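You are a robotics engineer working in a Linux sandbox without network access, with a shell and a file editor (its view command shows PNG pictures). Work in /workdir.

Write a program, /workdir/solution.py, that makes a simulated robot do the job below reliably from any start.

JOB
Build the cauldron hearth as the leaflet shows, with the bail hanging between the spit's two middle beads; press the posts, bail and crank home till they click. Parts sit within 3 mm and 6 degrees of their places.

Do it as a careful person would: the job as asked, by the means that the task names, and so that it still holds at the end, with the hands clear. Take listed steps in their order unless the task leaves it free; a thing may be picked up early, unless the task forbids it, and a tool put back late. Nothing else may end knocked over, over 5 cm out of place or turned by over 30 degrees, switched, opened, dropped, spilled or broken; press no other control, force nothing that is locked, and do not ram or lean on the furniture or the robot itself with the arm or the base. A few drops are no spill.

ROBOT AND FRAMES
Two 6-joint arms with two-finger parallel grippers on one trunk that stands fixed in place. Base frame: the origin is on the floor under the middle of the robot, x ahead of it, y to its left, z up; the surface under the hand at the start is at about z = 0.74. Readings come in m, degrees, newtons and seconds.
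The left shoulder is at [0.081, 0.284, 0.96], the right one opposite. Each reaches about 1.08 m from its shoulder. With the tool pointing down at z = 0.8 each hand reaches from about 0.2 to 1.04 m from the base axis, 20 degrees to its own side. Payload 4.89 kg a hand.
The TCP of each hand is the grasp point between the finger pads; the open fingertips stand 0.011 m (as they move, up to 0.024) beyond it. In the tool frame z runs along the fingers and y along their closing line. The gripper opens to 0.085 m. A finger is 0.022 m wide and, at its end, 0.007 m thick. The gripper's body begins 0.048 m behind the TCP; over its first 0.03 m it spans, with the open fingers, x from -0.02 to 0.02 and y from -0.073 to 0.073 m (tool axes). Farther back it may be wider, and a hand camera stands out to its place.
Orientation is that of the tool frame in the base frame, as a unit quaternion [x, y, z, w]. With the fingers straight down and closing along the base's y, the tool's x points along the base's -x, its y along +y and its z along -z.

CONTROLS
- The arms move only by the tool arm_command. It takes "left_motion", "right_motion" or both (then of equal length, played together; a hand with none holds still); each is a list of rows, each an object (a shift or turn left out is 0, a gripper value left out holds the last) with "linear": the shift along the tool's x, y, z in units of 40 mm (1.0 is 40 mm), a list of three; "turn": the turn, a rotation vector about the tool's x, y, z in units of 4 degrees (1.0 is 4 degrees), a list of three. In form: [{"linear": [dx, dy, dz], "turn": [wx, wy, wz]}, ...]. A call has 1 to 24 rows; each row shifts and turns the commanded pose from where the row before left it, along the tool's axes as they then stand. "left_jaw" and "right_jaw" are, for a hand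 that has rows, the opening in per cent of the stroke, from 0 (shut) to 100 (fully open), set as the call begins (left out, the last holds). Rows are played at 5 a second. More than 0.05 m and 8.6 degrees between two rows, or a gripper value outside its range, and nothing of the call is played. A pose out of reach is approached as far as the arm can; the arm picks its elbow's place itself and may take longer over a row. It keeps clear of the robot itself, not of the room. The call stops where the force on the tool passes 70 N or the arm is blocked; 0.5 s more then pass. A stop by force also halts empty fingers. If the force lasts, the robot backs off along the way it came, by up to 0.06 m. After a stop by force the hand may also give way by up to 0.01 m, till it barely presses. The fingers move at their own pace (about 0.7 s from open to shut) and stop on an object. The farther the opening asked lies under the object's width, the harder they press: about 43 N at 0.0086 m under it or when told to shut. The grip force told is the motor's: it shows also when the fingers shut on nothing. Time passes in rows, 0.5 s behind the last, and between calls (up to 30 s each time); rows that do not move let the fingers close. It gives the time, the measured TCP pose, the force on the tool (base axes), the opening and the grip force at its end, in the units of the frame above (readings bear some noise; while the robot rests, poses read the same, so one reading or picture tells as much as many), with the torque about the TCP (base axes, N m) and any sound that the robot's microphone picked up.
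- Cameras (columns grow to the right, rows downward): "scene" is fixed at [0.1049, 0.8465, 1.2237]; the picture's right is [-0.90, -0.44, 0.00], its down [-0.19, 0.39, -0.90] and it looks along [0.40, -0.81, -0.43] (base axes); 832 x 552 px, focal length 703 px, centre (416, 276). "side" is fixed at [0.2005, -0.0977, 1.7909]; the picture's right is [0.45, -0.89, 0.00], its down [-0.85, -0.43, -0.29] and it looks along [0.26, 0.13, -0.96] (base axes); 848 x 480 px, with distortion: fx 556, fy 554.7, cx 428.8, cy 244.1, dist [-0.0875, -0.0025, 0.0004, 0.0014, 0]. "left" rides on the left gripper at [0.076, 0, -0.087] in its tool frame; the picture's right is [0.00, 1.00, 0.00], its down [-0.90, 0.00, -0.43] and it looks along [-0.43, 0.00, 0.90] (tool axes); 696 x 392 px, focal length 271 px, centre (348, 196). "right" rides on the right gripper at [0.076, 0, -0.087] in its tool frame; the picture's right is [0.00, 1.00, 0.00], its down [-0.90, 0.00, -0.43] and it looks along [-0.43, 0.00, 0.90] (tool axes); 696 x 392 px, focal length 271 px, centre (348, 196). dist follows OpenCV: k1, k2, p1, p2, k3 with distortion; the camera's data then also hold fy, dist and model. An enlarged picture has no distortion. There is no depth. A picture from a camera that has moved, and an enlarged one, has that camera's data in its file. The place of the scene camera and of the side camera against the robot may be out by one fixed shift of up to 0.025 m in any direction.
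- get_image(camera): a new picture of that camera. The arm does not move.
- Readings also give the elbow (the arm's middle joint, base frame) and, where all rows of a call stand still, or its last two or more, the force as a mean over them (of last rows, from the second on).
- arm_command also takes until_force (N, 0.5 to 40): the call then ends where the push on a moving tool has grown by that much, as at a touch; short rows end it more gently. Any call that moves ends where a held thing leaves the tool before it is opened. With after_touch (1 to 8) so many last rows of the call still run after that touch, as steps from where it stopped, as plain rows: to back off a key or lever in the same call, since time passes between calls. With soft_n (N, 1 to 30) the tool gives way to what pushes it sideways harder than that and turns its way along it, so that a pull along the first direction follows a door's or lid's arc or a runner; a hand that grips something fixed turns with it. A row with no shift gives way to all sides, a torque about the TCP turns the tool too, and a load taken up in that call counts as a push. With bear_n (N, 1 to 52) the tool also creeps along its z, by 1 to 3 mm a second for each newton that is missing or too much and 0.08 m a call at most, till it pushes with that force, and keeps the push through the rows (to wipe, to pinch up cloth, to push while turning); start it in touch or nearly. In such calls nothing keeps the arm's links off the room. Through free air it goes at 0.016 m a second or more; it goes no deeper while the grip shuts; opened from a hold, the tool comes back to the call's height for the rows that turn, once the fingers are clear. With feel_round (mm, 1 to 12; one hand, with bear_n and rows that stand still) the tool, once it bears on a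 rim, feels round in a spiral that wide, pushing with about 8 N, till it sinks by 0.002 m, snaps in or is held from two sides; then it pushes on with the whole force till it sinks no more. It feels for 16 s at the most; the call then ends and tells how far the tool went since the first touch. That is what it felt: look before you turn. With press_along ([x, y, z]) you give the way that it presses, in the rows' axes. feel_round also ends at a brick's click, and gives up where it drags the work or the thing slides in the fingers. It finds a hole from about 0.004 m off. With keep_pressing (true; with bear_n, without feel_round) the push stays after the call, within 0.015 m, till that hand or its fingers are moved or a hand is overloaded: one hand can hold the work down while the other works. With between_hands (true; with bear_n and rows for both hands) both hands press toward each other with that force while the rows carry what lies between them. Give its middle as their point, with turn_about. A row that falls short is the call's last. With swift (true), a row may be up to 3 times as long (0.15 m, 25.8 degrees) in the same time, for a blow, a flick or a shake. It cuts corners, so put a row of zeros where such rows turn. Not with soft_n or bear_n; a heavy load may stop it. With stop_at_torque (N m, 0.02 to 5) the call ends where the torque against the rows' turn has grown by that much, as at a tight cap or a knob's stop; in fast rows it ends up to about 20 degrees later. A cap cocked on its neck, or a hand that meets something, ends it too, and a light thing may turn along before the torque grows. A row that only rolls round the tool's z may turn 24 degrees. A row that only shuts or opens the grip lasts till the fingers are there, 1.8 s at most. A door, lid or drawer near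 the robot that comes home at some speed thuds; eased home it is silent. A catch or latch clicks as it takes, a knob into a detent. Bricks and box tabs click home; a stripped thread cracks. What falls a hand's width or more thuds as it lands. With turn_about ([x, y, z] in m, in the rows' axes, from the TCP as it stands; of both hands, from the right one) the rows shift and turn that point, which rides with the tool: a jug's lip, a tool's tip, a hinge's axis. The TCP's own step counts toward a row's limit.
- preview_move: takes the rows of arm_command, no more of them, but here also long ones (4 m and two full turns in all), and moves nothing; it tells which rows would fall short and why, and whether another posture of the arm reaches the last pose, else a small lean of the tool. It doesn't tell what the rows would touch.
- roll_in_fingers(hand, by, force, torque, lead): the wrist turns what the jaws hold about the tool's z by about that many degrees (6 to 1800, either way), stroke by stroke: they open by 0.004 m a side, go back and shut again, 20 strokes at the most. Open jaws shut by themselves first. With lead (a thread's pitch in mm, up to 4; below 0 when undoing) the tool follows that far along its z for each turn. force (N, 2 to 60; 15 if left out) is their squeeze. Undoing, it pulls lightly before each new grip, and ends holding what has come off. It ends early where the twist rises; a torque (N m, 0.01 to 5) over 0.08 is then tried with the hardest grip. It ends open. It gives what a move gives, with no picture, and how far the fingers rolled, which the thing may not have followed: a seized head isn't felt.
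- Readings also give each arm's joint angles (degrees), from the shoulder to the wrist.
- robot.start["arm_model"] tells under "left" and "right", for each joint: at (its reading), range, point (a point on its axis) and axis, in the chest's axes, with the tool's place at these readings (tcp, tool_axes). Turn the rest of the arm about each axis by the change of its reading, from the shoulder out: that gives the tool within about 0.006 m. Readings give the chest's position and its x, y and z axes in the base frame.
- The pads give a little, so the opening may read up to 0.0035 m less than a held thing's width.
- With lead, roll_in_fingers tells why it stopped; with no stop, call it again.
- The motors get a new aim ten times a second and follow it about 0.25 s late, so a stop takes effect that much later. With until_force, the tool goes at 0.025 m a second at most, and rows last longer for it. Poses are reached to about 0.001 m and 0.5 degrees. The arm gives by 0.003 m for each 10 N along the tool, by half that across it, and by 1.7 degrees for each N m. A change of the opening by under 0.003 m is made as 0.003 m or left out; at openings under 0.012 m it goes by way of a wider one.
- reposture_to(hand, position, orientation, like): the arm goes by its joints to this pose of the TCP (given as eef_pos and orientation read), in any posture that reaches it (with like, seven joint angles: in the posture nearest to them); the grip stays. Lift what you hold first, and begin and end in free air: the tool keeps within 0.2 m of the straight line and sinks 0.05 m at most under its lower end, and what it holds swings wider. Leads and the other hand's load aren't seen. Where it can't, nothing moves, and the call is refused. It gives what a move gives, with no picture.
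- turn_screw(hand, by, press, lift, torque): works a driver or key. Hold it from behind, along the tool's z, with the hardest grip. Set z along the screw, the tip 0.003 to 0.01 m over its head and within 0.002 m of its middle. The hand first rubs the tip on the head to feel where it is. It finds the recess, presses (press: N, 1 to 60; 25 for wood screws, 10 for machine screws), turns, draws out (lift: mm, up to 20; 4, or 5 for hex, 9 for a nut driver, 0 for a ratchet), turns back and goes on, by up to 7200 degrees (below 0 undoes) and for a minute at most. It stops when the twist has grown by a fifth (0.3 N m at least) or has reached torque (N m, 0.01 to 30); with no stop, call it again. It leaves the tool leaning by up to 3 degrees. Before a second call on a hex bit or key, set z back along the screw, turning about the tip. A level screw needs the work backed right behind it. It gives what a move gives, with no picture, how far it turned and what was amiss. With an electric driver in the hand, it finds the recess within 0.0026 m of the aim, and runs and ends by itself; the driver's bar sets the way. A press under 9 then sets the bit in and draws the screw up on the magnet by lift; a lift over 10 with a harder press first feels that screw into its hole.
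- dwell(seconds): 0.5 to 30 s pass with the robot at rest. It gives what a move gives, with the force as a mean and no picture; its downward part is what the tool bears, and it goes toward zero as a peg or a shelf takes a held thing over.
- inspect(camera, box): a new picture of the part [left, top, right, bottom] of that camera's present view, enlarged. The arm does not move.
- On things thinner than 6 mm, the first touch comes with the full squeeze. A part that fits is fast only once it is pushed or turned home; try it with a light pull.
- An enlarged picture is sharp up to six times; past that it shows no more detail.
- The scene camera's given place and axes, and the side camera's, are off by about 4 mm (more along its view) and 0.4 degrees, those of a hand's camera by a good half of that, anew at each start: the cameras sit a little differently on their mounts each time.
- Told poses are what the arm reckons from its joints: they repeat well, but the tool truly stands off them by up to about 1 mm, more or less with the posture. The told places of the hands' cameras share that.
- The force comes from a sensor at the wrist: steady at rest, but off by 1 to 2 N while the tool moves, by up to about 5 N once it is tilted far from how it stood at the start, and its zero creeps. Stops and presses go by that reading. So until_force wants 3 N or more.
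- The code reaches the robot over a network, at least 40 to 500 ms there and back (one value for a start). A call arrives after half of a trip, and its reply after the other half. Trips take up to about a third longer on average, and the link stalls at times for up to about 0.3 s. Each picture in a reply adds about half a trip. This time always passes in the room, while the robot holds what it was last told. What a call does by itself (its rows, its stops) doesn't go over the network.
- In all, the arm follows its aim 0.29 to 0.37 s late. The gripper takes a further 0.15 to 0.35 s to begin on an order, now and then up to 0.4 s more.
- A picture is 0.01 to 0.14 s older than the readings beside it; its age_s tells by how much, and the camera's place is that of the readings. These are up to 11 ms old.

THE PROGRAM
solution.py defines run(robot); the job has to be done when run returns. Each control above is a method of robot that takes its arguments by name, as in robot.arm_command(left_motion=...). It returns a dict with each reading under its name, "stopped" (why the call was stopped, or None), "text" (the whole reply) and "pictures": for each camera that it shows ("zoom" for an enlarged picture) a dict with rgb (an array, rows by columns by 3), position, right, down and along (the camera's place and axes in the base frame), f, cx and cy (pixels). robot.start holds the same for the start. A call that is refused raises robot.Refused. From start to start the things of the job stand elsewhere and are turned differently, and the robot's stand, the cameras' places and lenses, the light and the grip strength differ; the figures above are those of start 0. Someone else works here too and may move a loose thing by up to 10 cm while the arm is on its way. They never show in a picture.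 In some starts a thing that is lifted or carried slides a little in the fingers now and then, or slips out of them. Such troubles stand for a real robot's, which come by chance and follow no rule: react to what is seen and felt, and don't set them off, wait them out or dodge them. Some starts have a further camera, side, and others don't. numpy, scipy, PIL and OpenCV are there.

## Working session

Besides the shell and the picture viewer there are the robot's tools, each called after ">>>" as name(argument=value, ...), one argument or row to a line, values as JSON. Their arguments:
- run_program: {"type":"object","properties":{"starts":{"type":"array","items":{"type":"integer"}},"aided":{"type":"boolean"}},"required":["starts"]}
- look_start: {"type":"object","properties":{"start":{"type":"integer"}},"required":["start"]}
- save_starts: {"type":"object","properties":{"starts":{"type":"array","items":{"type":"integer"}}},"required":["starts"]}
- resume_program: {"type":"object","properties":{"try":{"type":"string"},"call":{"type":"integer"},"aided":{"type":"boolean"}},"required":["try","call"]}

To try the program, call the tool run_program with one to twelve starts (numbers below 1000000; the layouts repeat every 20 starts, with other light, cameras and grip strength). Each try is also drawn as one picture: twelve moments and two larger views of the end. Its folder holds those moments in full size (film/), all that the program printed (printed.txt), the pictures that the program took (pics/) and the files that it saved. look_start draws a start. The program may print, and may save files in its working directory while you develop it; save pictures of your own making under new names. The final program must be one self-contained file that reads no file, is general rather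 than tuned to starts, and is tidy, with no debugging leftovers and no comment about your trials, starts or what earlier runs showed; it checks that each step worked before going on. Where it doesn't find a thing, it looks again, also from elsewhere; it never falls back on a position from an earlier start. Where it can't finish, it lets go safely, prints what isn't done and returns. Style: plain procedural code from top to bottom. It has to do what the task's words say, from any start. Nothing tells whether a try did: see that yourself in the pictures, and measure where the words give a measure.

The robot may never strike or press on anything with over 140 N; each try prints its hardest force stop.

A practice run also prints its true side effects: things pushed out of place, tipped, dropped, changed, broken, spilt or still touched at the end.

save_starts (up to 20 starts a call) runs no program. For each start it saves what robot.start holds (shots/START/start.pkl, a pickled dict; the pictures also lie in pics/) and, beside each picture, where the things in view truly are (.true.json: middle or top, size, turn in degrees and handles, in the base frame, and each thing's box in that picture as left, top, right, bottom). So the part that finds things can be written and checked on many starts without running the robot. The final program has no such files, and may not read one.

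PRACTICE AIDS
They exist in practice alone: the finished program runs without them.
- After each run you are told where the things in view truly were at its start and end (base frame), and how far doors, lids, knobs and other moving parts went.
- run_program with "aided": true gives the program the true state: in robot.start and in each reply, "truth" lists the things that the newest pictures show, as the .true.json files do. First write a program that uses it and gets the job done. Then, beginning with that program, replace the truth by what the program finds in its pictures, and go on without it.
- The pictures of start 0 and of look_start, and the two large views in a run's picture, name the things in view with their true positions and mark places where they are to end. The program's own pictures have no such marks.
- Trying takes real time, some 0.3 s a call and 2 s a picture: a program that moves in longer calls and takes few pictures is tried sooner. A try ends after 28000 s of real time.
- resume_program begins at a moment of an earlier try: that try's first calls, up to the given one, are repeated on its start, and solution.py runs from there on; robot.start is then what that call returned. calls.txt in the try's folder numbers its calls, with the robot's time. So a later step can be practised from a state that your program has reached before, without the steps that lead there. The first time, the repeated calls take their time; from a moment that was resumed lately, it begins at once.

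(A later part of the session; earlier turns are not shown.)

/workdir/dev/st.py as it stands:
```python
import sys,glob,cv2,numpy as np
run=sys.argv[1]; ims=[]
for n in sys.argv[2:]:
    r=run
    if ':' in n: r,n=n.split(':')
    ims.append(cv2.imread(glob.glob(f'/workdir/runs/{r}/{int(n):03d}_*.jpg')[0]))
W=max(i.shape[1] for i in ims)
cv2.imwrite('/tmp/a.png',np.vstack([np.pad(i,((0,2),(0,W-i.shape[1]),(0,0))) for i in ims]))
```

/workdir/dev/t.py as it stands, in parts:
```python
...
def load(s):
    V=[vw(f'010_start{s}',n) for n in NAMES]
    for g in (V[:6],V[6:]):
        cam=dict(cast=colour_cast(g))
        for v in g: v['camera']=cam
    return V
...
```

```bash
cd /workdir && cat dev/src/80_steps.py dev/devlog.py dev/e6.py dev/util.py dev/mk
```

```text
# ---------------------------------------------------------------- taking a thing

def beside(things, *excepted):
    return [thing for thing in things if not any(thing is t for t in excepted)]


def screen(views, *excepted):
    """Adds to each view's screens the things that show in it."""
    for view in views:
        shown = [t for t in beside(THINGS, *excepted) if in_picture(view, project(view, cloud_of(t)[::9])[0]).any()]
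        view['screens'] += solids_of(shown + [ROOM['leaflet']])
    return views


def two_views(hand, thing):
    """Close pictures of a thing from where the hand is and from a little aside."""
    boxes, around = hand_boxes(hand['width'], 0), obstacles()
    views = [look(hand['name'], cloud_of(thing), 0.012)]
    for up, aside in ((15, 45), (15, -45), (50, 45), (50, -45), (60, 0)):
        T = at(0, 0, up) @ hand['pose'] @ at(0, aside)
        if joints_for(hand, T) is not None and all(min(clearance(P, boxes, around)) > 0.01 for P in line(hand, T)):
            sweep(hand, line(hand, T, 0.03))
            return views + [look(hand['name'], cloud_of(thing), 0.012)]
    return views


def colour_share(name, T, views):
    entry = KINDS[name]
    return np.mean([sample(likeness(view, entry['colour']), project(view, apply(T, entry['core']))[0][None])[..., 0].mean()
                    for view in views])


def refit(thing, views):
    """Fits a loose thing anew to close pictures, trying the other ways that it can lie too. False if it isn't there."""
    name, entry = thing['name'], KINDS[thing['name']]
    trials = [examine(name, thing['pose'], views)]
    if trials[0][0] < 0.7:
        trials += [examine(name, T, views) for T in other_ways(entry, trials[0][1])]
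    score, T = max(trials, key=lambda trial: trial[0])
    colour = colour_share(name, T, views)
    log('refit', name, round(score, 2), round(colour, 2), 'moved', (apply(T, entry['centre']) - apply(thing['pose'], entry['centre'])) / MM, 'tilt', round(angle(T[:3, 2], Z), 1))
    snap('refit_' + name, views, [dict(form=form_of(dict(name=name, pose=T)), pose=T)])
    if score > 0.45 and colour > 0.15:
        move_thing(thing, T)
    return score > 0.45 and colour > 0.15


def search(thing, hand):
    """Looks for a thing that is not where it was: round that place first, and then all over the table."""
    known = beside(THINGS, *family(thing))
    x, y = middle_of(thing)[:2]
    travel(hand, shift(np.clip(x, 0.36, 0.8), y, HIGH) @ DOWN)
    views = scan(hand, [(np.clip(x + dx, 0.34, 0.85), y + dy) for dx, dy in ((0.06, 0.1), (-0.08, 0), (0.06, -0.1))])
    poses = find(thing['name'], 1, views, (x - 0.16, y - 0.16), (x + 0.16, y + 0.16), known)
    for offset in (0.02, 0.06):
        if not poses:
            for searcher in (hand, other(hand)):
                views += scan_side(searcher, offset)
                park(searcher)
            poses = find(thing['name'], 1, views, *WORKSPACE, known)
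    if not poses:
        raise Lost(f'the {thing["name"]} is nowhere to be seen')
    log('SEARCH', thing['name'], 'found at', poses[0][:3, 3], 'from', thing['pose'][:3, 3], 'tilt', angle(poses[0][:3, 2], Z))
    move_thing(thing, poses[0])


def over(thing, plan):
    """The pose from which the hand goes straight in to this grip."""
    T = plan['pose']
    tips = apply(T, [0, 0, fingertip(plan['width'])])
    return shift(way_out(T) * max(0.045, cloud_of(thing)[:, 2].max() - tips[2] + 0.025)) @ T


def take(thing, goals, hands):
    """Grips a thing so that it can be put at one of the goals, and lifts it. Gives the hand that holds it."""
    for _ in range(6):
        plan = plan_grip(thing, goals, hands)
        if plan is None:
            raise Trouble(f'there is no grip for the {thing["name"]}')
        hand = plan['hand']
        park(other(hand))
        travel(hand, over(thing, plan), loosened(plan['width'] + 4 * MM))
        if not refit(thing, screen(two_views(hand, thing), thing)):
            search(thing, hand)
            continue
        plan = plan_grip(thing, goals, [hand])
        if plan is None:
            continue
        T = plan['pose']
        log('grip', thing['name'], hand['name'], 'cost', round(plan['cost'], 2), 'tilt', round(angle(T[:3, 2], -Z)), T[:3, 3])
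        travel(hand, over(thing, plan), loosened(plan['width'] + 4 * MM))
        near = shift(8 * MM * way_out(T)) @ T
        if not touch(hand, near, 8, 5 * MM):
            sweep(hand, [near])
            if not touch(hand, T, 8, 3 * MM):
                set_jaw(hand, 0)
                log('closed', hand['width'], hand['force'], twist_between(T, hand['pose'])[:3] / MM)
                if abs(hand['width'] - plan['width']) < min(2 * MM, 0.4 * plan['width']):
                    hand.update(load=thing, grip=inv(T) @ thing['pose'], gripping=hand['width'])
                    thing['on'] = None
                    carry(hand, line(hand, shift(0.035 * Z) @ hand['aim'], 0.008))
                    return hand
                set_jaw(hand, loosened(plan['width'] + 4 * MM))
        log('MISSED', thing['name'])
        sweep(hand, line(hand, over(thing, plan)))
    raise Trouble(f'the {thing["name"]} cannot be gripped')


def carry(hand, poses):
    sweep(hand, poses)
    check_load(hand)


def check_load(hand):
    thing = hand['load']
    move_thing(thing, hand['pose'] @ hand['grip'])
    if hand['width'] < 0.5 * hand['gripping']:
        raise Trouble(f'the {thing["name"]} has slipped out')


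# ---------------------------------------------------------------- putting a thing in its place

def compare(hand, thing, part, hosts, points, tag):
    """Fits a thing (as the body part) and its hosts to pictures of the points from the hand and from the scene camera."""
    views = screen([look(hand['name'], points), look('scene', points)], thing, *hosts)
    seat = body(joined(hosts), hosts[0]['pose'], 1, 0.3)
    fit(views, [part, seat], 4 * MM, [(views[1:], 1.5, 0.02)])
    snap(tag + thing['name'], views, [part, seat])
    return seat


def measure(hand, hosts, points):
    """Finds how the load sits in the fingers and where its hosts are, as this hand reckons. Gives the first one's pose."""
    check_load(hand)
    thing = hand['load']
    pads = hand['pose'] @ shift(0, 0, fingertip(hand['width']) - 6 * MM)
    part = body(KINDS[thing['name']]['form'], thing['pose'], [2, 0.4, 2], [2, 6, 3], pads)
    seat = compare(hand, thing, part, hosts, np.r_[cloud_of(thing), points], 'measure_')
    log('measure', thing['name'], np.round(part['scores'], 2), np.round(seat['scores'], 2), 'in hand', tw(hand['grip'], inv(hand['pose']) @ part['pose']), 'host', tw(hosts[0]['pose'], seat['pose']))
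    hand['grip'] = inv(hand['pose']) @ part['pose']
    return seat['pose']


def round_about(T):
    return apply(T, MM * np.array(ring(30, 0)))


def line_up(hand, hosts, goal, lead):
    """Brings the load to its goal (a pose in the first host's frame) shifted by lead. Gives the tool's pose for the goal."""
    travel(hand, shift(lead + 0.012 * unit(lead)) @ hosts[0]['pose'] @ goal @ inv(hand['grip']))
    for _ in range(2):
        T = measure(hand, hosts, round_about(hosts[0]['pose'] @ goal)) @ goal @ inv(hand['grip'])
        settle(hand, shift(lead) @ T)
    return T


def choose(hand, host, goals):
    """The one of these goals in the host's frame at which the load is best let go."""
    poses = [host['pose'] @ goal for goal in goals]
    k = best_goal(hand, poses, hand['grip'], hand['width'], obstacles(carried(hand)))[1]
    return goals[k]


def let_go(hand, host, goal, away):
    move_thing(hand['load'], host['pose'] @ goal)
    hand['load']['on'], hand['load'] = host, None
    set_jaw(hand, loosened(hand['gripping']))
    sweep(hand, line(hand, shift(away) @ hand['aim']))


def sits(hand, thing, hosts):
    part = body(KINDS[thing['name']]['form'], thing['pose'], 3, 5)
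    seat = compare(hand, thing, part, hosts, np.r_[cloud_of(thing), round_about(thing['pose'])], 'sits_')
    log('SITS', thing['name'], np.round(part['scores'], 2), np.round(seat['scores'], 2), tw(inv(hosts[0]['pose']) @ thing['pose'], inv(seat['pose']) @ part['pose']))


def short_of(hand, T, out):
    return (hand['pose'] - T)[:3, 3] @ out


def fit_in(thing, host, goal, lead, click=False):
    goals = [goal @ spin for spin in alike(thing['name'])]
    hand = take(thing, [host['pose'] @ goal for goal in goals], list(HANDS.values()))
    goal = choose(hand, host, goals)
    T = line_up(hand, [host], goal, lead * MM * Z)
    left = lambda: np.round(np.r_[(hand['pose'][:3, 3] - T[:3, 3]) / MM], 2)
    STATE['clicked'] = False
    touch(hand, at(0, 0, -3) @ T)
    log('in', left())
    if short_of(hand, T, Z) > 2 * MM:
        bear(hand, -Z, 9, feel_round=3)
        log('feel', left(), hand['force'], DEV['text'])
    for newtons in (10, 15, 20) if click else ():
        if not STATE['clicked']:
            bear(hand, -Z, newtons)
            log('bear', newtons, left(), hand['force'], DEV['text'])
    let_go(hand, host, goal, 0.045 * Z)
    sits(hand, thing, [host])


def hang(spit, bail, cauldron, frame_parts):
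    base = frame_parts[0]
    hand = take(spit, [base['pose'] @ AXLE @ spin for spin in alike('spit')], [HANDS['right']])
    level = inv(frame([0, 0, 0], Z, -hand['grip'][2, :3]))
    level = inv(level)
    boxes, around = hand_boxes(hand['width'], 0), obstacles([spit] + family(cauldron))
    load = apply(hand['grip'], KINDS['spit']['cloud'])
    ways = []
    for side in (1, -1):
        goal = inv(cauldron['pose']) @ bail['pose'] @ frame([0, 0, 0.043], side * Y, Z) @ inv(level)
        tools = [cauldron['pose'] @ goal @ at(0, 0, z) @ inv(hand['grip']) for z in range(0, 106, 15)]
        joints = [joints_for(hand, T) for T in tools]
        gap = min(min(clearance(T, boxes, around, load)) for T in tools)
        log('way', side, gap, joints[0], joints[-1])
        if gap > 5 * MM and all(j is not None for j in joints):
            ways.append((abs(joints[0][5] - hand['joints'][5]), side, goal))
    goal = min(ways)[2]
    hosts = [cauldron, bail]
    travel(hand, at(0, 0, 35) @ cauldron['pose'] @ goal @ inv(hand['grip']))
    T = measure(hand, hosts, cloud_of(cauldron)) @ goal
    travel(hand, T @ at(0, 0, 100) @ inv(hand['grip']))
    carry(hand, line(hand, T @ inv(hand['grip']), 0.008))
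    T = measure(hand, hosts, cloud_of(cauldron)) @ goal @ inv(hand['grip'])
    settle(hand, T)
    log('force', hand['force'])
    carry(hand, line(hand, at(0, 0, 14.6) @ T, 0.002))
    cauldron['on'] = spit
    carry(hand, line(hand, at(0, 0, 40) @ T, 0.003))
    log('force', hand['force'])
    measure(hand, hosts, cloud_of(cauldron))
    goal = AXLE @ inv(level)
    T = line_up(hand, frame_parts, goal, 0.016 * Z)
    touch(hand, at(0, 0, 0.5) @ T, 3, MM)
    log('down', tw(T, hand['pose']), DEV['text'])
    move_thing(cauldron, frame([0, 0, 0], Z, X) @ cauldron['pose'])
    let_go(hand, base, goal, 0.045 * Z)
    sits(hand, spit, frame_parts)
    sits(hand, cauldron, [spit])
    sits(hand, bail, [spit])


def slide_on(thing, spit, seat):
    goals = [at(0, 0, seat) @ spin for spin in alike('spit')]
    hand = take(thing, [spit['pose'] @ goal for goal in goals], [HANDS['right']])
    goal, out = choose(hand, spit, goals), spit['pose'][:3, 2]
    mouth = (108 - seat) * MM
    T = line_up(hand, [spit], goal, (mouth + 2 * MM) * out)
    sweep(hand, [hand['aim']])
    rest = hand['force']
    for deep in (2, 4, 7):
        sweep(hand, line(hand, shift((mouth - deep * MM) * out) @ T, MM))
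        log('slide', deep, tw(T, hand['pose']), hand['force'] - rest)
        if deep == 4:
            grip = hand['grip']
            measure(hand, [spit], round_about(spit['pose'] @ goal))
            hand['grip'] = grip
    STATE['clicked'] = False
    touch(hand, shift((1.5 if thing['name'] == 'crank' else 0.3) * MM * out) @ T, 3, MM)
    log('slid', tw(T, hand['pose']), DEV['text'])
    let_go(hand, spit, goal, 0.04 * (Z if thing['name'] == 'crank' else out))
    sits(hand, thing, [spit])


AXLE = frame([0, 0, 0.13165], -Y, Z)


class Lost(Exception):
    pass

import pickle, time, traceback
np.set_printoptions(precision=3, suppress=True, linewidth=220)
DEV = dict(n=0, t0=time.time(), file=None, time=0)
def log(*a):
    if DEV['file'] is None: DEV['file'] = open('log.txt', 'w')
    print(f'[{DEV["time"]:.0f}s c{DEV.get("calls", 0)}]', *a, file=DEV['file'], flush=True)
def text(reply):
    known = ('left_', 'right_', 'chest', 'time_s', 'left joints', 'right joints')
    return ' / '.join(l for l in reply['text'].split('\n') if not l.startswith(known)).replace("the force on the tool changed by as much as was asked; the commanded pose now lies on the row's line, as far along as the tool got", 'touch')
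def keep(name, view, **extra):
    pickle.dump(dict(view, lab=None, camera=dict(cast=view['camera'].get('cast'), correction=view['camera']['correction']), **extra), open(name + '.pkl', 'wb'))
    return view
def snap(name, views, bodies):
    ims = []
    for view in views:
        im = (255 * (view['rgb'][..., ::-1] / 255.) ** 0.75).astype(np.uint8).copy()
        for k, b in enumerate(bodies):
            loc, _ = outline(view, b['form'], b['pose'], [(o['form'], o['pose']) for o in bodies if o is not b], count=300)
            for u, v in project(view, apply(b['pose'], loc))[0]:
                cv2.circle(im, (int(round(u)), int(round(v))), 1, [(255, 0, 0), (255, 0, 255), (0, 160, 0), (255, 255, 0)][k % 4], -1)
        if im.shape[0] != 392: im = cv2.resize(im, None, fx=392 / im.shape[0], fy=392 / im.shape[0], interpolation=cv2.INTER_AREA)
        ims.append(im)
    DEV['n'] += 1
    tag = f'{DEV["n"]:03d}_{name.replace(" ", "")}'
    cv2.imwrite(tag + '.jpg', np.hstack(ims), [cv2.IMWRITE_JPEG_QUALITY, 88])
    if DEV.get('raw'):
        pickle.dump(dict(views=[dict(v, lab=None, camera=dict(cast=v['camera'].get('cast'))) for v in views], poses=[b['pose'] for b in bodies],
                         hands={n: {k: h[k] for k in ('pose', 'width')} for n, h in HANDS.items()}), open(tag + '.pkl', 'wb'))
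class Counted:
    def __init__(self, robot): self.r, self.start, self.Refused = robot, robot.start, robot.Refused
    def __getattr__(self, name):
        def call(**kw):
            reply = getattr(self.r, name)(**kw)
            DEV['text'] = text(reply) if name == 'arm_command' else ''
            DEV['calls'] = DEV.get('calls', 0) + 1; DEV['time'] = reply.get('time_s', DEV['time'])
            if reply.get('stopped') and 'changed by as much' not in reply['stopped']: log('   STOP', text(reply))
            elif name == 'arm_command' and ('heard' in reply['text'] or 'sound' in reply['text'] or 'click' in reply['text'] or 'thud' in reply['text']): log('   SOUND', text(reply), [k for k in reply if not k.startswith(('left', 'right', 'chest'))])
            return reply
        return call
def tw(A, B): return np.round(twist_between(A, B) * np.array([1e3] * 3 + [57.3] * 3), 1)
def checkpoint(tag):
    cams = {n: dict(c, first=dict(c['first'], camera=None, lab=None, rgb=c['first']['rgb'].shape)) for n, c in CAMERAS.items()}
    room = dict(ROOM, holders=[np.float32(h) for h in ROOM['holders']])
    pickle.dump(dict(calls=DEV.get('calls', 0), ROOM=room, THINGS=THINGS, HANDS=HANDS, CAMERAS=cams), open(f'state_{tag}.pkl', 'wb'))
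    log('CHECKPOINT', tag)
def restore(blob, robot):
    import base64, zlib
    s = pickle.loads(zlib.decompress(base64.b64decode(blob)))
    STATE['robot'] = robot
    ROOM.update(s['ROOM']); THINGS.extend(s['THINGS']); HANDS.update(s['HANDS']); CAMERAS.update(s['CAMERAS'])
    for c in CAMERAS.values(): c['first'].update(rgb=np.zeros(c['first']['rgb'], np.uint8), camera=c)
    DEV['calls'] = s['calls']
def run(robot):
    DEV['raw'] = True
    connect(Counted(robot))
    try:
        log('scene score', survey())
        B = ROOM['base']
        checkpoint('survey')
        def loose(name):
            return min((t for t in THINGS if t['name'] == name and not t['on']), key=lambda t: length(middle_of(t) - middle_of(B)))
        fit_in(loose('headstone'), B, at(48, -72) @ turn(Z, 90), 12)
        posts = []
        for y in (72, -72):
            posts.append(max((t for t in THINGS if t['name'] == 'post' and not t['on']), key=lambda t: y * t['pose'][1, 3]))
            fit_in(posts[-1], B, at(0, y), 12, True)
        checkpoint('posts')
        C, bail, spit = loose('cauldron'), loose('bail'), loose('spit')
        fit_in(loose('plug'), C, at(0, 0, 10), 40)
        fit_in(bail, C, at(0, 0, 29), 12, True)
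        checkpoint('bail')
        hang(spit, bail, C, [B] + posts)
        checkpoint('spit')
        slide_on(loose('big gear'), spit, 76)
        slide_on(loose('little gear'), spit, 87)
        checkpoint('gears')
        slide_on(loose('crank'), spit, 98)
        checkpoint('crank')
    except Exception:
        log(traceback.format_exc()); print(traceback.format_exc()[-200:])
import pickle, glob, os, sys, json
import numpy as np, cv2
np.set_printoptions(precision=4,suppress=True,linewidth=170)
def load_src(g, upto='99'):
    for f in sorted(glob.glob('/workdir/dev/src/*.py')):
        if os.path.basename(f)[:2] <= upto:
            exec(compile(open(f).read(), f, 'exec'), g)
def pk(run,n): return pickle.load(open(f'/workdir/runs/{run}/{n}.pkl','rb'))
def rectify(view, T, xr, yr, px=0.2, grid=5, gamma=0.8):
    """picture of plane z=0 of T; x to the right, y up; ranges in mm"""
    xs=np.arange(xr[0],xr[1],px); ys=np.arange(yr[1],yr[0],-px)
    P=np.stack(list(np.meshgrid(xs,ys))+[np.zeros((len(ys),len(xs)))],-1)*1e-3
    M=np.linalg.inv(view['pose'])@T
    C=P@M[:3,:3].T+M[:3,3]
    uv=(C[...,:2]/C[...,2:]*view['f']+view['centre']).astype(np.float32)
    im=cv2.remap(view['rgb'],uv[...,0],uv[...,1],cv2.INTER_CUBIC)[...,::-1]
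    im=(255*(im/255.)**gamma).astype(np.uint8)
    ov=im.copy()
    for x in np.arange(np.ceil(xr[0]/grid)*grid,xr[1],grid):
        u=int(round((x-xr[0])/px)); cv2.line(ov,(u,0),(u,im.shape[0]),(255,0,0),1)
    for y in np.arange(np.ceil(yr[0]/grid)*grid,yr[1],grid):
        v=int(round((yr[1]-y)/px)); cv2.line(ov,(0,v),(im.shape[1],v),(255,0,0),1)
    im=cv2.addWeighted(im,0.75,ov,0.25,0)
    for x in np.arange(np.ceil(xr[0]/grid/2)*grid*2,xr[1],2*grid):
        cv2.putText(im,f'{x:g}',(int((x-xr[0])/px)+1,im.shape[0]-3),0,0.4,(255,0,0),1)
    for y in np.arange(np.ceil(yr[0]/grid/2)*grid*2,yr[1],2*grid):
        cv2.putText(im,f'{y:g}',(1,int((yr[1]-y)/px)-2),0,0.4,(255,0,0),1)
    return im
def tile(ims,cols,path='/tmp/a.png'):
    rows=[]
    for i in range(0,len(ims),cols):
        r=ims[i:i+cols]; H=max(a.shape[0] for a in r)
        rows.append(np.hstack([np.pad(a,((0,H-a.shape[0]+3),(0,3),(0,0))) for a in r]))
    W=max(r.shape[1] for r in rows)
    cv2.imwrite(path,np.vstack([np.pad(r,((0,0),(0,W-r.shape[1]),(0,0))) for r in rows]))
def overlay(g, view, bodies, scale=1, crop=False):
    im=(255*(view['rgb'][...,::-1]/255.)**0.8).astype(np.uint8)
    im=cv2.resize(im,None,fx=scale,fy=scale,interpolation=cv2.INTER_CUBIC)
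    allp=[]
    for k,b in enumerate(bodies):
        loc,n=g['outline'](view,b['form'],b['pose'],[(o['form'],o['pose']) for o in bodies if o is not b],count=500)
        uv=(g['project'](view,g['apply'](b['pose'],loc))[0]+0.5)*scale-0.5
        if k==0: allp=uv
        for u,v in uv: cv2.circle(im,(int(round(u)),int(round(v))),0 if scale<2 else 1,[(255,0,0),(255,0,255),(0,160,0),(255,255,0)][k%4],-1)
    if crop and len(allp):
        lo=np.maximum(allp.min(0)-25,0).astype(int); hi=(allp.max(0)+25).astype(int)
        im=im[lo[1]:hi[1],lo[0]:hi[0]]
    return im[::-1,::-1].copy()
def refine(g, maker, theta, sets, names=None, free=None, reach=0.6e-3, iters=3, cams=None, prior=1.0):
    """sets: list of (views, body, cameras); optimises theta (mm) jointly with the poses"""
    theta=dict(theta); keys=free or list(theta); t0=dict(theta)
    for it in range(iters):
        form=maker(**theta); E=np.r_[form['edges'],form['lines']]
        dE=[]
        for k in keys:
            f2=maker(**{**theta,k:theta[k]+0.01}); E2=np.r_[f2['edges'],f2['lines']]
            assert E2.shape==E.shape,k
            dE.append((E2-E)/0.01)
        nk=len(keys); Ht=np.eye(nk)/prior**2; gt=np.array([t0[k]-theta[k] for k in keys])/prior**2
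        for views,b,cameras in sets:
            b['form']=form; g['fit'](views,[b],reach,cameras)
            size=nk+6+6*len(cameras); H=np.zeros((size,size)); G=np.zeros(size); H[nk:nk+6,nk:nk+6]=b['trust']
            for c,(grp,mm,dg) in enumerate(cameras): H[nk+6+6*c:nk+12+6*c,nk+6+6*c:nk+12+6*c]=g['body'](None,np.eye(4),mm,dg)['trust']
            for v in views:
                m=g['matches'](v,b,[],reach)
                if m is None: continue
                loc=g['apply'](np.linalg.inv(b['pose']),m['points'])
                d=E[:,1]-E[:,0]; t=np.clip(((loc[:,None]-E[:,0])*d).sum(-1)/np.maximum((d*d).sum(-1),1e-14),0,1)
                j=np.linalg.norm(E[:,0]+t[...,None]*d-loc[:,None],axis=-1).argmin(1); t=t[np.arange(len(j)),j][:,None]
                J=np.zeros((len(j),size))
                for i in range(nk): J[:,i]=(((dE[i][j,0]*(1-t)+dE[i][j,1]*t)@b['pose'][:3,:3].T)*m['push']).sum(1)
                J[:,nk:nk+6]=g['lever'](m,b['pose'][:3,3])
                for c,(grp,_,_) in enumerate(cameras):
                    if any(v is x for x in grp): J[:,nk+6+6*c:nk+12+6*c]=-g['lever'](m,v['pose'][:3,3])@np.kron(np.eye(2),v['pose'][:3,:3])
                sp=np.maximum(reach*0.5,m['blur'])
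                o=m['clearness']*np.exp(-0.5*(m['offsets']/sp)**2); o/=(o.sum(1,keepdims=True)+0.15)*sp**2
                H+=J.T@(J*o.sum(1)[:,None]); G+=J.T@(o*m['offsets']).sum(1)
            K=np.linalg.solve(H[nk:,nk:],H[nk:,:nk]).T
            Ht+=H[:nk,:nk]-K@H[nk:,:nk]; gt+=G[:nk]-K@G[nk:]
        st=np.linalg.solve(Ht,gt)
        for k,s in zip(keys,st): theta[k]+=s
    sd=np.sqrt(np.diag(np.linalg.inv(Ht)))
    print({k:f'{theta[k]:.2f}±{s:.2f}' for k,s in zip(keys,sd)})
    for views,b,cameras in sets:
        b['form']=maker(**theta); g['fit'](views,[b],reach,cameras); print('  score',np.round(b['scores'],2),b['pose'][:3,3])
    return theta
def corr0(g,h):
    t={'right':[1.45,-1.48,4.13,-0.15,-0.17,0.08],'left':[-0.65,0.55,1.95,0.075,0.207,-0.045]}[h]
    return g['nudged'](np.eye(4),np.array(t)/[1e3,1e3,1e3,57.3,57.3,57.3])
def defaults(f):
    import inspect
    return {k:v.default for k,v in inspect.signature(f).parameters.items()}
def vw(run,n):
    v=pk(run,n); v['lab']=cv2.GaussianBlur(cv2.cvtColor(v['rgb'].astype(np.float32)/255,cv2.COLOR_RGB2Lab),(0,0),0.8)*np.float32([1,1.5,1.5]); return v
def truth(s):
    tr=[]
    for c in ('scene','side','left','right'):
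        for t in json.load(open(f'/workdir/shots/{s%20}/pics/000_{c}.true.json'))['things']:
            if not any(t['centre']==u['centre'] for u in tr): tr.append(t)
    return tr
NAMES=[f'{h}{k}' for h in ('left','right') for k in range(6)]
def raw(run,n):
    d=pickle.load(open(glob.glob(f'/workdir/runs/{run}/{n:03d}_*.pkl')[0],'rb'))
    for v in d['views']: v['lab']=cv2.GaussianBlur(cv2.cvtColor(v['rgb'].astype(np.float32)/255,cv2.COLOR_RGB2Lab),(0,0),0.8)*np.float32([1,1.5,1.5])
    return d
def num(run,tag,k=0): return int(os.path.basename(sorted(glob.glob(f'/workdir/runs/{run}/*_{tag}.pkl'))[k])[:3])
K6=np.array([1e3]*3+[57.3]*3)
#!/bin/bash
cd /workdir/dev; cat src/*.py devlog.py "$@" > ../solution.py; python3 -c "import ast;ast.parse(open('/workdir/solution.py').read())" && python3 -m pyflakes ../solution.py 2>/dev/null; wc -l ../solution.py
```

```bash
cd /workdir && ls runs | head -50; ls runs/002* | head -40; ls pics | head; ls /tmp/*.png | head -30
```

```text
002_start0
003_start0
004_start0
005_start0
006_start0
006_start1
006_start2
007_start1
008_start0
009_start0
010_start0
010_start1
010_start2
010_start3
010_start4
010_start5
010_start6
010_start7
010_start8
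010_start9
011_start0
011_start3
011_start5
012_start1
013_start2
013_start5
013_start6
calls.txt
film
film.png
leaf.pkl
leaf0.pkl
leaf1.pkl
leaf2.pkl
leaf3.pkl
leaf4.pkl
leaf5.pkl
leaf6.pkl
leaf7.pkl
leaf8.pkl
pics
printed.txt
solution.py
/tmp/a.png
/tmp/b.png
/tmp/c.png
/tmp/m0.png
/tmp/m1.png
```

```bash
cd /workdir && cut -c1-210 runs/013_start2/log.txt | tail -62; ls runs/013_start2 | tr '\n' ' ' | cut -c1-1500
```

```text
[369s c192] in [-0.4   0.26 10.98]
[387s c193] feel [-0.1  -2.44 10.98] [ 0.35 -0.5   7.94] the right tool went since the first touch: [0.0008, -0.0024, 0.0]
[389s c194] bear 10 [-0.   -1.94 10.78] [-0.49  0.19  9.51] 
[391s c195] bear 15 [ 0.6  -1.64 10.38] [-1.15  0.68 14.25] 
[393s c196] bear 20 [ 0.6  -1.14 10.18] [-2.08  0.58 19.04] 
[396s c200] SITS bail [0.86 0.9 ] [0.4  0.44] [-0.1  0.4  3.8 -0.1  0.  -3.6]
[396s c200] CHECKPOINT bail
[408s c207] refit spit 0.69 0.49 moved [-0.341  0.489 -0.006] tilt 89.8
[408s c207] grip spit right cost 1.15 tilt 4 [0.479 0.168 0.779]
[423s c212] closed 0.0028 [ 0.09 -0.86  0.32] [0.373 0.17  0.877]
[425s c213] way 1 0.026087918420748986 [  9.621  21.618 113.428 135.019  90.035 102.76 ] [ -2.034  17.416 119.797 137.193  90.042  91.105]
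[425s c213] way -1 0.0 [ 26.582  32.91   94.657 127.532  90.023 -60.279] [ 33.985  41.341  79.574 120.877  90.017 -52.876]
[442s c221] measure spit [0.94 0.9 ] [0.44 0.41] in hand [-0.   0.2  0.4  0.4  0.4  0. ] host [ 1.1 -1.  -0.4  0.4 -0.2 -0.1]
[450s c225] measure spit [0.29 0.48] [0.26 0.2 ] in hand [-0.8 -3.1  0.1 -0.1 -0.1 -1.3] host [-0.   1.6  0.4 -0.2 -0.3  0.2]
[455s c228] force [ 0.17 -1.3   0.79]
[461s c230] force [ 0.3  -1.19 -0.24]
[461s c232] measure spit [0.86 0.37] [0.22 0.12] in hand [ 0.9 -3.4 -2.1 -0.7  1.1 -2.7] host [-0.5  0.9  0.5  0.3 -0.1  0. ]
[474s c239] measure spit [0.89 0.88] [0.84 0.73] in hand [-0.3  0.8 -1.9 -0.4  1.5  0.1] host [ 0.3 -0.1  0.1 -0.   0.1  0. ]
[476s c242] measure spit [0.89 0.86] [0.83 0.76] in hand [ 0.2 -0.3 -0.2  0.2  0.1 -0. ] host [ 0.4 -0.1 -0.   0.   0.1 -0. ]
[483s c244] down [ 0.2  0.5  0.2 -0.   0.1 -0.3] 
[486s c248] SITS spit [0.78 0.82] [0.79 0.77] [0.2 0.  0.1 0.  2.8 0.2]
[486s c250] SITS cauldron [0.06 0.16] [0.95 0.85] [ 0.9  1.5 -1.  -1.9 -3.  -1.3]
[486s c252] SITS bail [0.12 0.19] [0.95 0.79] [-0.1  1.9  0.6  0.8  1.  -2.5]
[486s c252] CHECKPOINT spit
[500s c259] refit big gear 0.7 0.48 moved [ 0.47   0.792 -0.456] tilt 12.0
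[500s c259] grip big gear right cost 4.44 tilt 22 [ 0.402 -0.034  0.774]
[512s c266] closed 0.0104 [-2.09 -1.11  1.82] [ 0.381 -0.442  0.576]
[524s c271] measure big gear [0.76 0.62] [0.82 0.81] in hand [-0.   0.6  0.6  0.9  0.1 -2.7] host [ 0.3 -1.  -0.1  0.1  0.   0.3]
[530s c276] measure big gear [0.77 0.62] [0.66 0.83] in hand [ 0.2  0.2 -0.3  0.6 -0.1 -0.5] host [-0.4 -0.2  0.4  0.   0.   0.3]
[537s c280] slide 2 [ -1.1 -30.3  -0.4  -0.1   0.1  -0.2] [0.46 0.16 0.11]
[539s c281] slide 4 [ -1.2 -28.1  -0.1  -0.1   0.1  -0.2] [ 0.29 -0.13 -0.44]
[539s c283] measure big gear [0.75 0.59] [0.88 0.85] in hand [-0.2 -0.   0.1  0.4 -0.1 -0.5] host [-0.4 -0.3  0.4  0.   0.   0.3]
[542s c284] slide 7 [ -0.7 -24.5  -0.1  -0.1   0.1  -0.2] [0.46 0.01 0.06]
[547s c285] slid [ 0.2 -5.7  0.5 -0.1  0.1 -0.2] stopped in row 22 (right hand): touch
[548s c286]    SOUND heard: thud ['stopped', 'text', 'time_s', 'heard', 'pictures']
[550s c289] SITS big gear [0.14 0.39] [0.86 0.85] [-1.2  1.   2.  -2.3  5.3  2.7]
[563s c296] refit little gear 0.73 0.42 moved [-0.622  1.005 -0.04 ] tilt 0.2
[563s c296] grip little gear right cost 4.89 tilt 34 [0.506 0.076 0.776]
[576s c304] closed 0.0108 [ 2.01 -1.68  1.35] [-0.05   0.276 -0.246]
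[590s c311] measure little gear [0.69 0.57] [0.61 0.87] in hand [ 1.6  0.7 -1.3 -0.3 -0.3 -1.7] host [-0.  -1.8 -0.3  0.1  0.   0.4]
[592s c314] measure little gear [0.71 0.56] [0.85 0.85] in hand [ 0.6  0.1 -0.7 -0.4  0.5  0.5] host [-0.3 -1.3  0.1  0.1  0.   0.5]
[599s c318] slide 2 [ -1.2 -19.4  -0.2   0.   -0.   -0. ] [0.45 0.02 0.17]
[601s c319] slide 4 [ -1.4 -17.3  -0.2   0.   -0.   -0. ] [ 0.3  -0.16  0.29]
[601s c321] measure little gear [0.66 0.61] [0.79 0.86] in hand [ 0.1 -0.2  0.1 -0.5  0.2  0.3] host [-0.4 -0.7 -0.   0.1  0.   0.5]
[604s c322] slide 7 [ -0.5 -14.5  -0.2   0.   -0.   -0. ] [0.2  0.02 0.78]
[608s c323] slid [ 0.1 -0.8 -0.2 -0.1 -0.1 -0.2] 
[609s c324]    SOUND heard: thud ['stopped', 'text', 'time_s', 'heard', 'pictures']
[611s c327] SITS little gear [0.18 0.41] [0.83 0.89] [ 1.1  0.   2.2  2.9 -8.4 -0.3]
[611s c327] CHECKPOINT gears
[624s c334] refit crank 0.79 0.56 moved [ 0.672  1.111 -0.019] tilt 90.0
[624s c334] grip crank right cost 1.66 tilt 0 [0.424 0.022 0.771]
[634s c339] closed 0.03 [-0.2  -1.    2.49] [0.409 0.112 1.913]
[644s c345] measure crank [0.72 0.74] [0.41 0.9 ] in hand [-0.4  0.4  1.7 -0.7 -1.2 -0.2] host [ 0.1  2.4 -0.4 -0.  -0.   0.3]
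[649s c350] measure crank [0.72 0.72] [0.51 0.89] in hand [ 0.5 -0.2 -0.3 -0.4  0.1 -0.2] host [ 0.1  2.5 -0.2  0.   0.   0.4]
[655s c353] slide 2 [-0.6 -9.   0.4 -0.1  0.   0.2] [0.19 0.34 0.09]
[657s c354] slide 4 [-0.3 -5.3  0.3 -0.  -0.  -0.3] [ 0.32  0.04 -0.38]
[657s c356] measure crank [0.76 0.7 ] [0.03 0.9 ] in hand [-0.5  0.2  0.4  0.3  0.2 -0.1] host [ 0.7  1.1 -0.8  0.1  0.   0.5]
[659s c357] slide 7 [-0.7 -2.6 -0.8 -0.  -0.  -0.3] [0.01 0.1  0.3 ]
[661s c358] slid [-0.4 -1.2  0.1  0.  -0.   0.2] 
[662s c359]    SOUND heard: thud ['stopped', 'text', 'time_s', 'heard', 'pictures']
[664s c362] SITS crank [0.18 0.13] [0.68 0.9 ] [ 1.4  0.8 -0.1  0.9 -2.6 -2.3]
[664s c362] CHECKPOINT crank
001_refit_headstone.jpg 001_refit_headstone.pkl 002_measure_headstone.jpg 002_measure_headstone.pkl 003_measure_headstone.jpg 003_measure_headstone.pkl 004_sits_headstone.jpg 004_sits_headstone.pkl 005_refit_post.jpg 005_refit_post.pkl 006_measure_post.jpg 006_measure_post.pkl 007_measure_post.jpg 007_measure_post.pkl 008_sits_post.jpg 008_sits_post.pkl 009_refit_post.jpg 009_refit_post.pkl 010_measure_post.jpg 010_measure_post.pkl 011_measure_post.jpg 011_measure_post.pkl 012_sits_post.jpg 012_sits_post.pkl 013_refit_plug.jpg 013_refit_plug.pkl 014_measure_plug.jpg 014_measure_plug.pkl 015_measure_plug.jpg 015_measure_plug.pkl 016_sits_plug.jpg 016_sits_plug.pkl 017_refit_bail.jpg 017_refit_bail.pkl 018_measure_bail.jpg 018_measure_bail.pkl 019_measure_bail.jpg 019_measure_bail.pkl 020_sits_bail.jpg 020_sits_bail.pkl 021_refit_spit.jpg 021_refit_spit.pkl 022_measure_spit.jpg 022_measure_spit.pkl 023_measure_spit.jpg 023_measure_spit.pkl 024_measure_spit.jpg 024_measure_spit.pkl 025_measure_spit.jpg 025_measure_spit.pkl 026_measure_spit.jpg 026_measure_spit.pkl 027_sits_spit.jpg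 027_sits_spit.pkl 028_sits_cauldron.jpg 028_sits_cauldron.pkl 029_sits_bail.jpg 029_sits_bail.pkl 030_refit_biggear.jpg 030_refit_biggear.pkl 031_measure_biggear.jpg 031_measure_biggear.pkl 032_measure_biggear.jpg 032_measure_biggear.pkl 033_measure_biggear.jpg 033_measure_biggear.pkl 034_sits_biggear.jpg 034_sits_biggear.pkl 035_refit_littlegear.jpg 035_refit_littlegear.pkl 036_measure_littlegear.jpg
```

```bash
cd /workdir && python3 dev/st.py 013_start2 21 22 27 && python3 - <<'E'
import json
for s in (2,5,6):
    for c in ('side','scene'):
        try: d=json.load(open(f'shots/{s}/pics/000_{c}.true.json'))
        except Exception as e: continue
        for t in d['things']:
            if 'spit' in json.dumps(t): print(s,c,json.dumps(t)[:330])
        break
E
```

```text
2 side {"name": "beaded spit", "centre": [0.473, 0.063, 0.762], "size": [0.012, 0.012, 0.192], "yaw": 177.0, "tilt": 90, "foot_top_z": [0.756, 0.767], "box": [400, 199, 428, 288]}
2 side {"name": "big spit gear", "centre": [0.402, -0.034, 0.749], "size": [0.037, 0.036, 0.01], "yaw": 66.0, "tilt": 12, "foot_top_z": [0.739, 0.759], "box": [421, 182, 439, 200]}
2 side {"name": "little spit gear", "centre": [0.509, 0.072, 0.751], "size": [0.025, 0.024, 0.01], "yaw": 47.0, "tilt": 0, "foot_top_z": [0.746, 0.756], "box": [393, 248, 405, 261]}
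5 side {"name": "beaded spit", "centre": [0.397, -0.101, 0.762], "size": [0.012, 0.012, 0.192], "yaw": 179.0, "tilt": 90, "foot_top_z": [0.756, 0.767], "box": [436, 228, 521, 267]}
5 side {"name": "big spit gear", "centre": [0.477, -0.41, 0.751], "size": [0.037, 0.036, 0.01], "yaw": -124.0, "tilt": 0, "foot_top_z": [0.746, 0.756], "box": [576, 151, 593, 167]}
5 side {"name": "little spit gear", "centre": [0.343, -0.163, 0.751], "size": [0.025, 0.024, 0.01], "yaw": -134.0, "tilt": 0, "foot_top_z": [0.746, 0.756], "box": [511, 253, 524, 266]}
6 side {"name": "beaded spit", "centre": [0.445, 0.081, 0.762], "size": [0.012, 0.012, 0.192], "yaw": 180.0, "tilt": 90, "foot_top_z": [0.756, 0.767], "box": [384, 282, 489, 327]}
6 side {"name": "big spit gear", "centre": [0.383, 0.083, 0.749], "size": [0.037, 0.036, 0.01], "yaw": 78.0, "tilt": 13, "foot_top_z": [0.739, 0.76], "box": [439, 328, 461, 351]}
6 side {"name": "little spit gear", "centre": [0.699, -0.237, 0.751], "size": [0.025, 0.024, 0.01], "yaw": -127.0, "tilt": 0, "foot_top_z": [0.746, 0.756], "box": [530, 116, 544, 128]}
```

View /tmp/a.png

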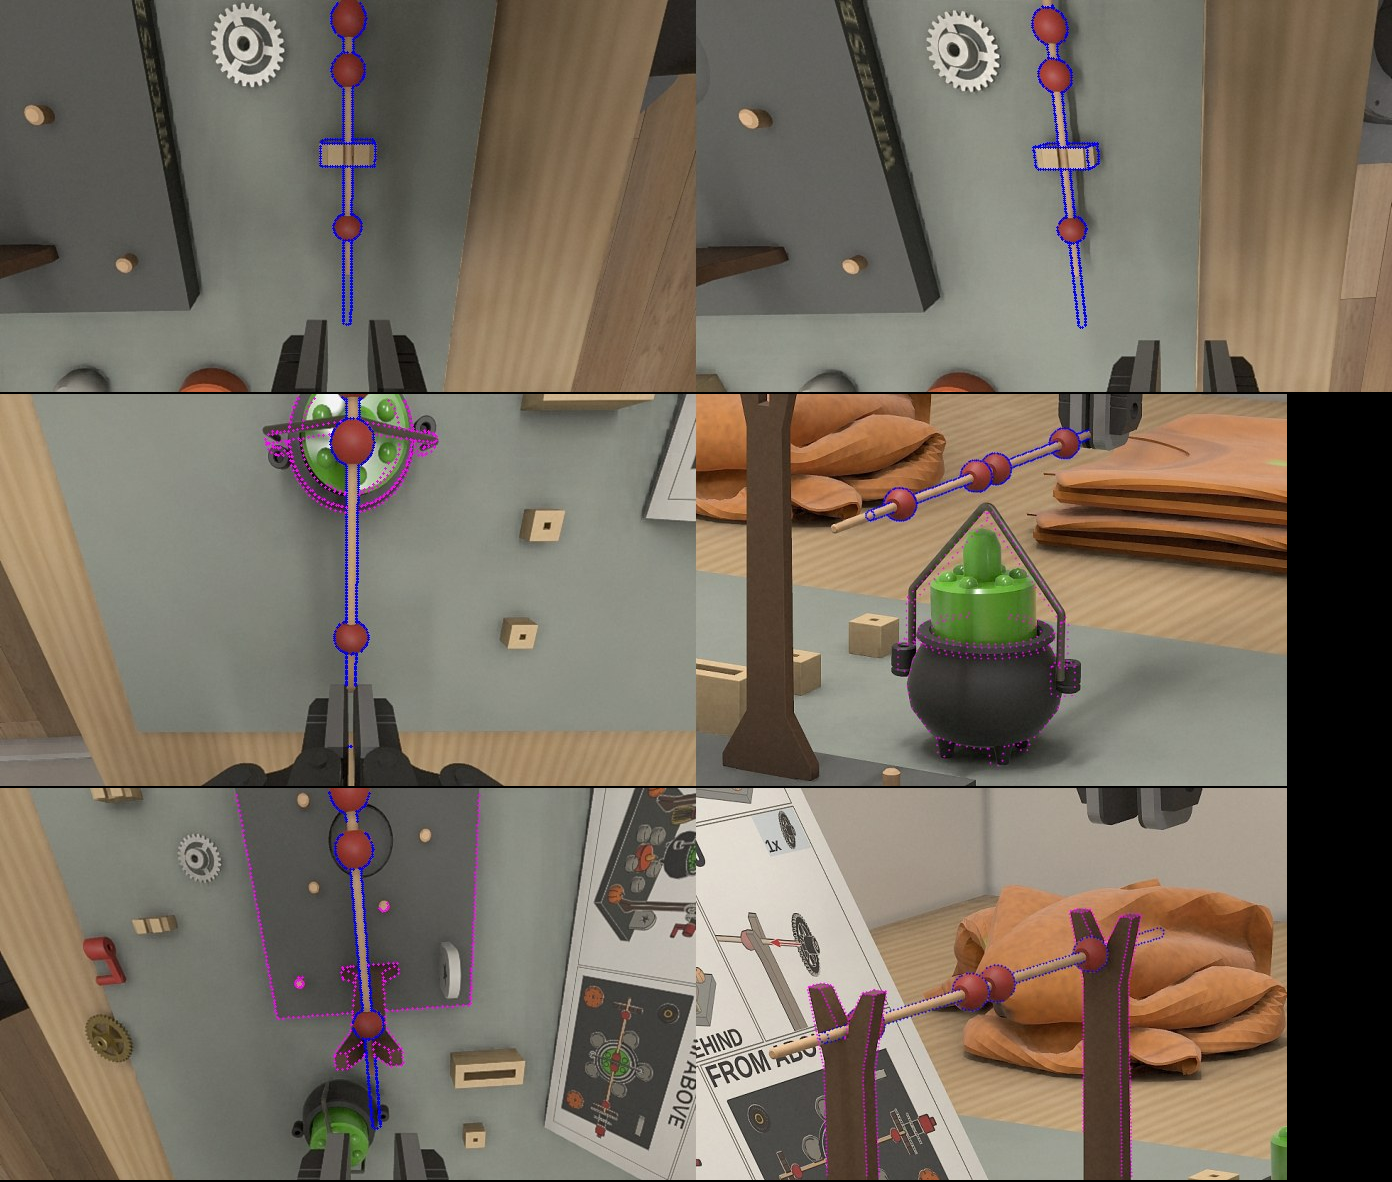

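```bash
cd /workdir && cat dev/t4.py | head -70; ls runs/010_start2 | tr '\n' ' '; ls /tmp/world*
```

```text
from t2 import *
class R: pass
def log(*a): pass
import t as tm
KIT2=dict(KIT)
def world(s):
    f=f'/tmp/world{s}.pkl'
    if not os.path.exists(f):
        V,B=prep(s); tm.THINGS.clear(); tm.ROOM.update(holders=[],leaflet=dict(name='leaflet',pose=B@at(132,0,-16))); tm.ROOM['base']['name']='base'; tm.ROOM['mat']['name']='mat'
        add_things(V); pickle.dump((dict(tm.ROOM),list(tm.THINGS)),open(f,'wb'))
    room,things=pickle.load(open(f,'rb')); ROOM.clear(); ROOM.update(room); THINGS[:]=things
    r=R(); r.start=pickle.load(open(f'/workdir/shots/{s}/start.pkl','rb')); connect(r)
    for h in HANDS.values(): put(h,parking(h))
def put(h,T): h['pose']=T; h['joints']=joints_for(h,T)
if __name__=='__main__':
  for s in map(int,sys.argv[1:]):
    world(s); B=ROOM['base']; out=[len(THINGS)]; t0=time.time()
    loose=lambda name: min((t for t in THINGS if t['name']==name and not t['on']),key=lambda t:length(middle_of(t)-middle_of(B)))
    C=loose('cauldron')
    steps=[('light',B,at(0,0,-4))]+[('stone',B,at(*p)) for p in PEGS['stone']]+[('headstone',B,at(48,-72)@turn(Z,90)),('broom',B,at(46,76))]+[('pumpkin',B,at(*p)) for p in PEGS['pumpkin']]+[('post',B,at(0,72)),('post',B,at(0,-72)),('plug',C,at(0,0,10)),('bail',C,at(0,0,29))]
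    ax=frame([0,0,0.13165],-Y,Z)
    steps+=[('spit',B,ax),('big gear',B,ax@at(0,0,76)),('little gear',B,ax@at(0,0,87)),('crank',B,ax@at(0,0,98))]
    for name,host,goal in steps:
        th=loose(name) if name!='post' else max((t for t in THINGS if t['name']=='post' and not t['on']),key=lambda t:goal[1,3]*t['pose'][1,3])
        goals=[host['pose']@goal@sp for sp in alike('spit' if name=='crank' else name)]
        t1=time.time(); p=plan_grip(th,goals,list(HANDS.values()))
        if p is None: out.append(f'NOGRIP {name}'); move_thing(th,goals[0]); th['on']=host; continue
        h=p['hand']; r1=route(h,over(th,p),loosened(p['width']+4*MM))
        put(h,shift(0,0,0.035)@p['pose']); h.update(load=th,grip=inv(p['pose'])@th['pose'],width=p['width'])
        g=goals[best_goal(h,goals,h["grip"],p["width"],obstacles(family(th)))[1]]; T=g@at(0,0,45 if name=='plug' else 22)@inv(h['grip']) if name!='spit' else at(0,0,25)@g@inv(h['grip'])
        r2=route(h,T,p['width'])
        out.append(f"{name[:5]}:{h['name'][0]},{p['cost']:.1f},{angle(p['pose'][:3,2],-Z):.0f}/{angle(T[:3,2],-Z):.0f}°"+('' if r1 else ',NOROUTE1')+(f",h{(max(P[2,3] for P in r2)-h['pose'][2,3])*1e3:.0f}" if r2 else ',NOROUTE2')+(f',{time.time()-t1:.0f}s' if time.time()-t1>5 else ''))
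        put(h,shift(0,0,0.03)@T); h.update(load=None,width=loosened(p['width'])); move_thing(th,g); th['on']=host
        if other(h)['pose'][2,3]<1.1: put(other(h),parking(other(h)))
    print(s,round(time.time()-t0),*out)
calls.txt film film.png left0.pkl left1.pkl left2.pkl left3.pkl left4.pkl left5.pkl left_fingers.pkl pics printed.txt right0.pkl right1.pkl right2.pkl right3.pkl right4.pkl right5.pkl right_fingers.pkl scene.pkl solution.py /tmp/world0.pkl
/tmp/world1.pkl
/tmp/world2.pkl
/tmp/world3.pkl
/tmp/world4.pkl
/tmp/world5.pkl
/tmp/world6.pkl
/tmp/world7.pkl
/tmp/world8.pkl
/tmp/world9.pkl
```

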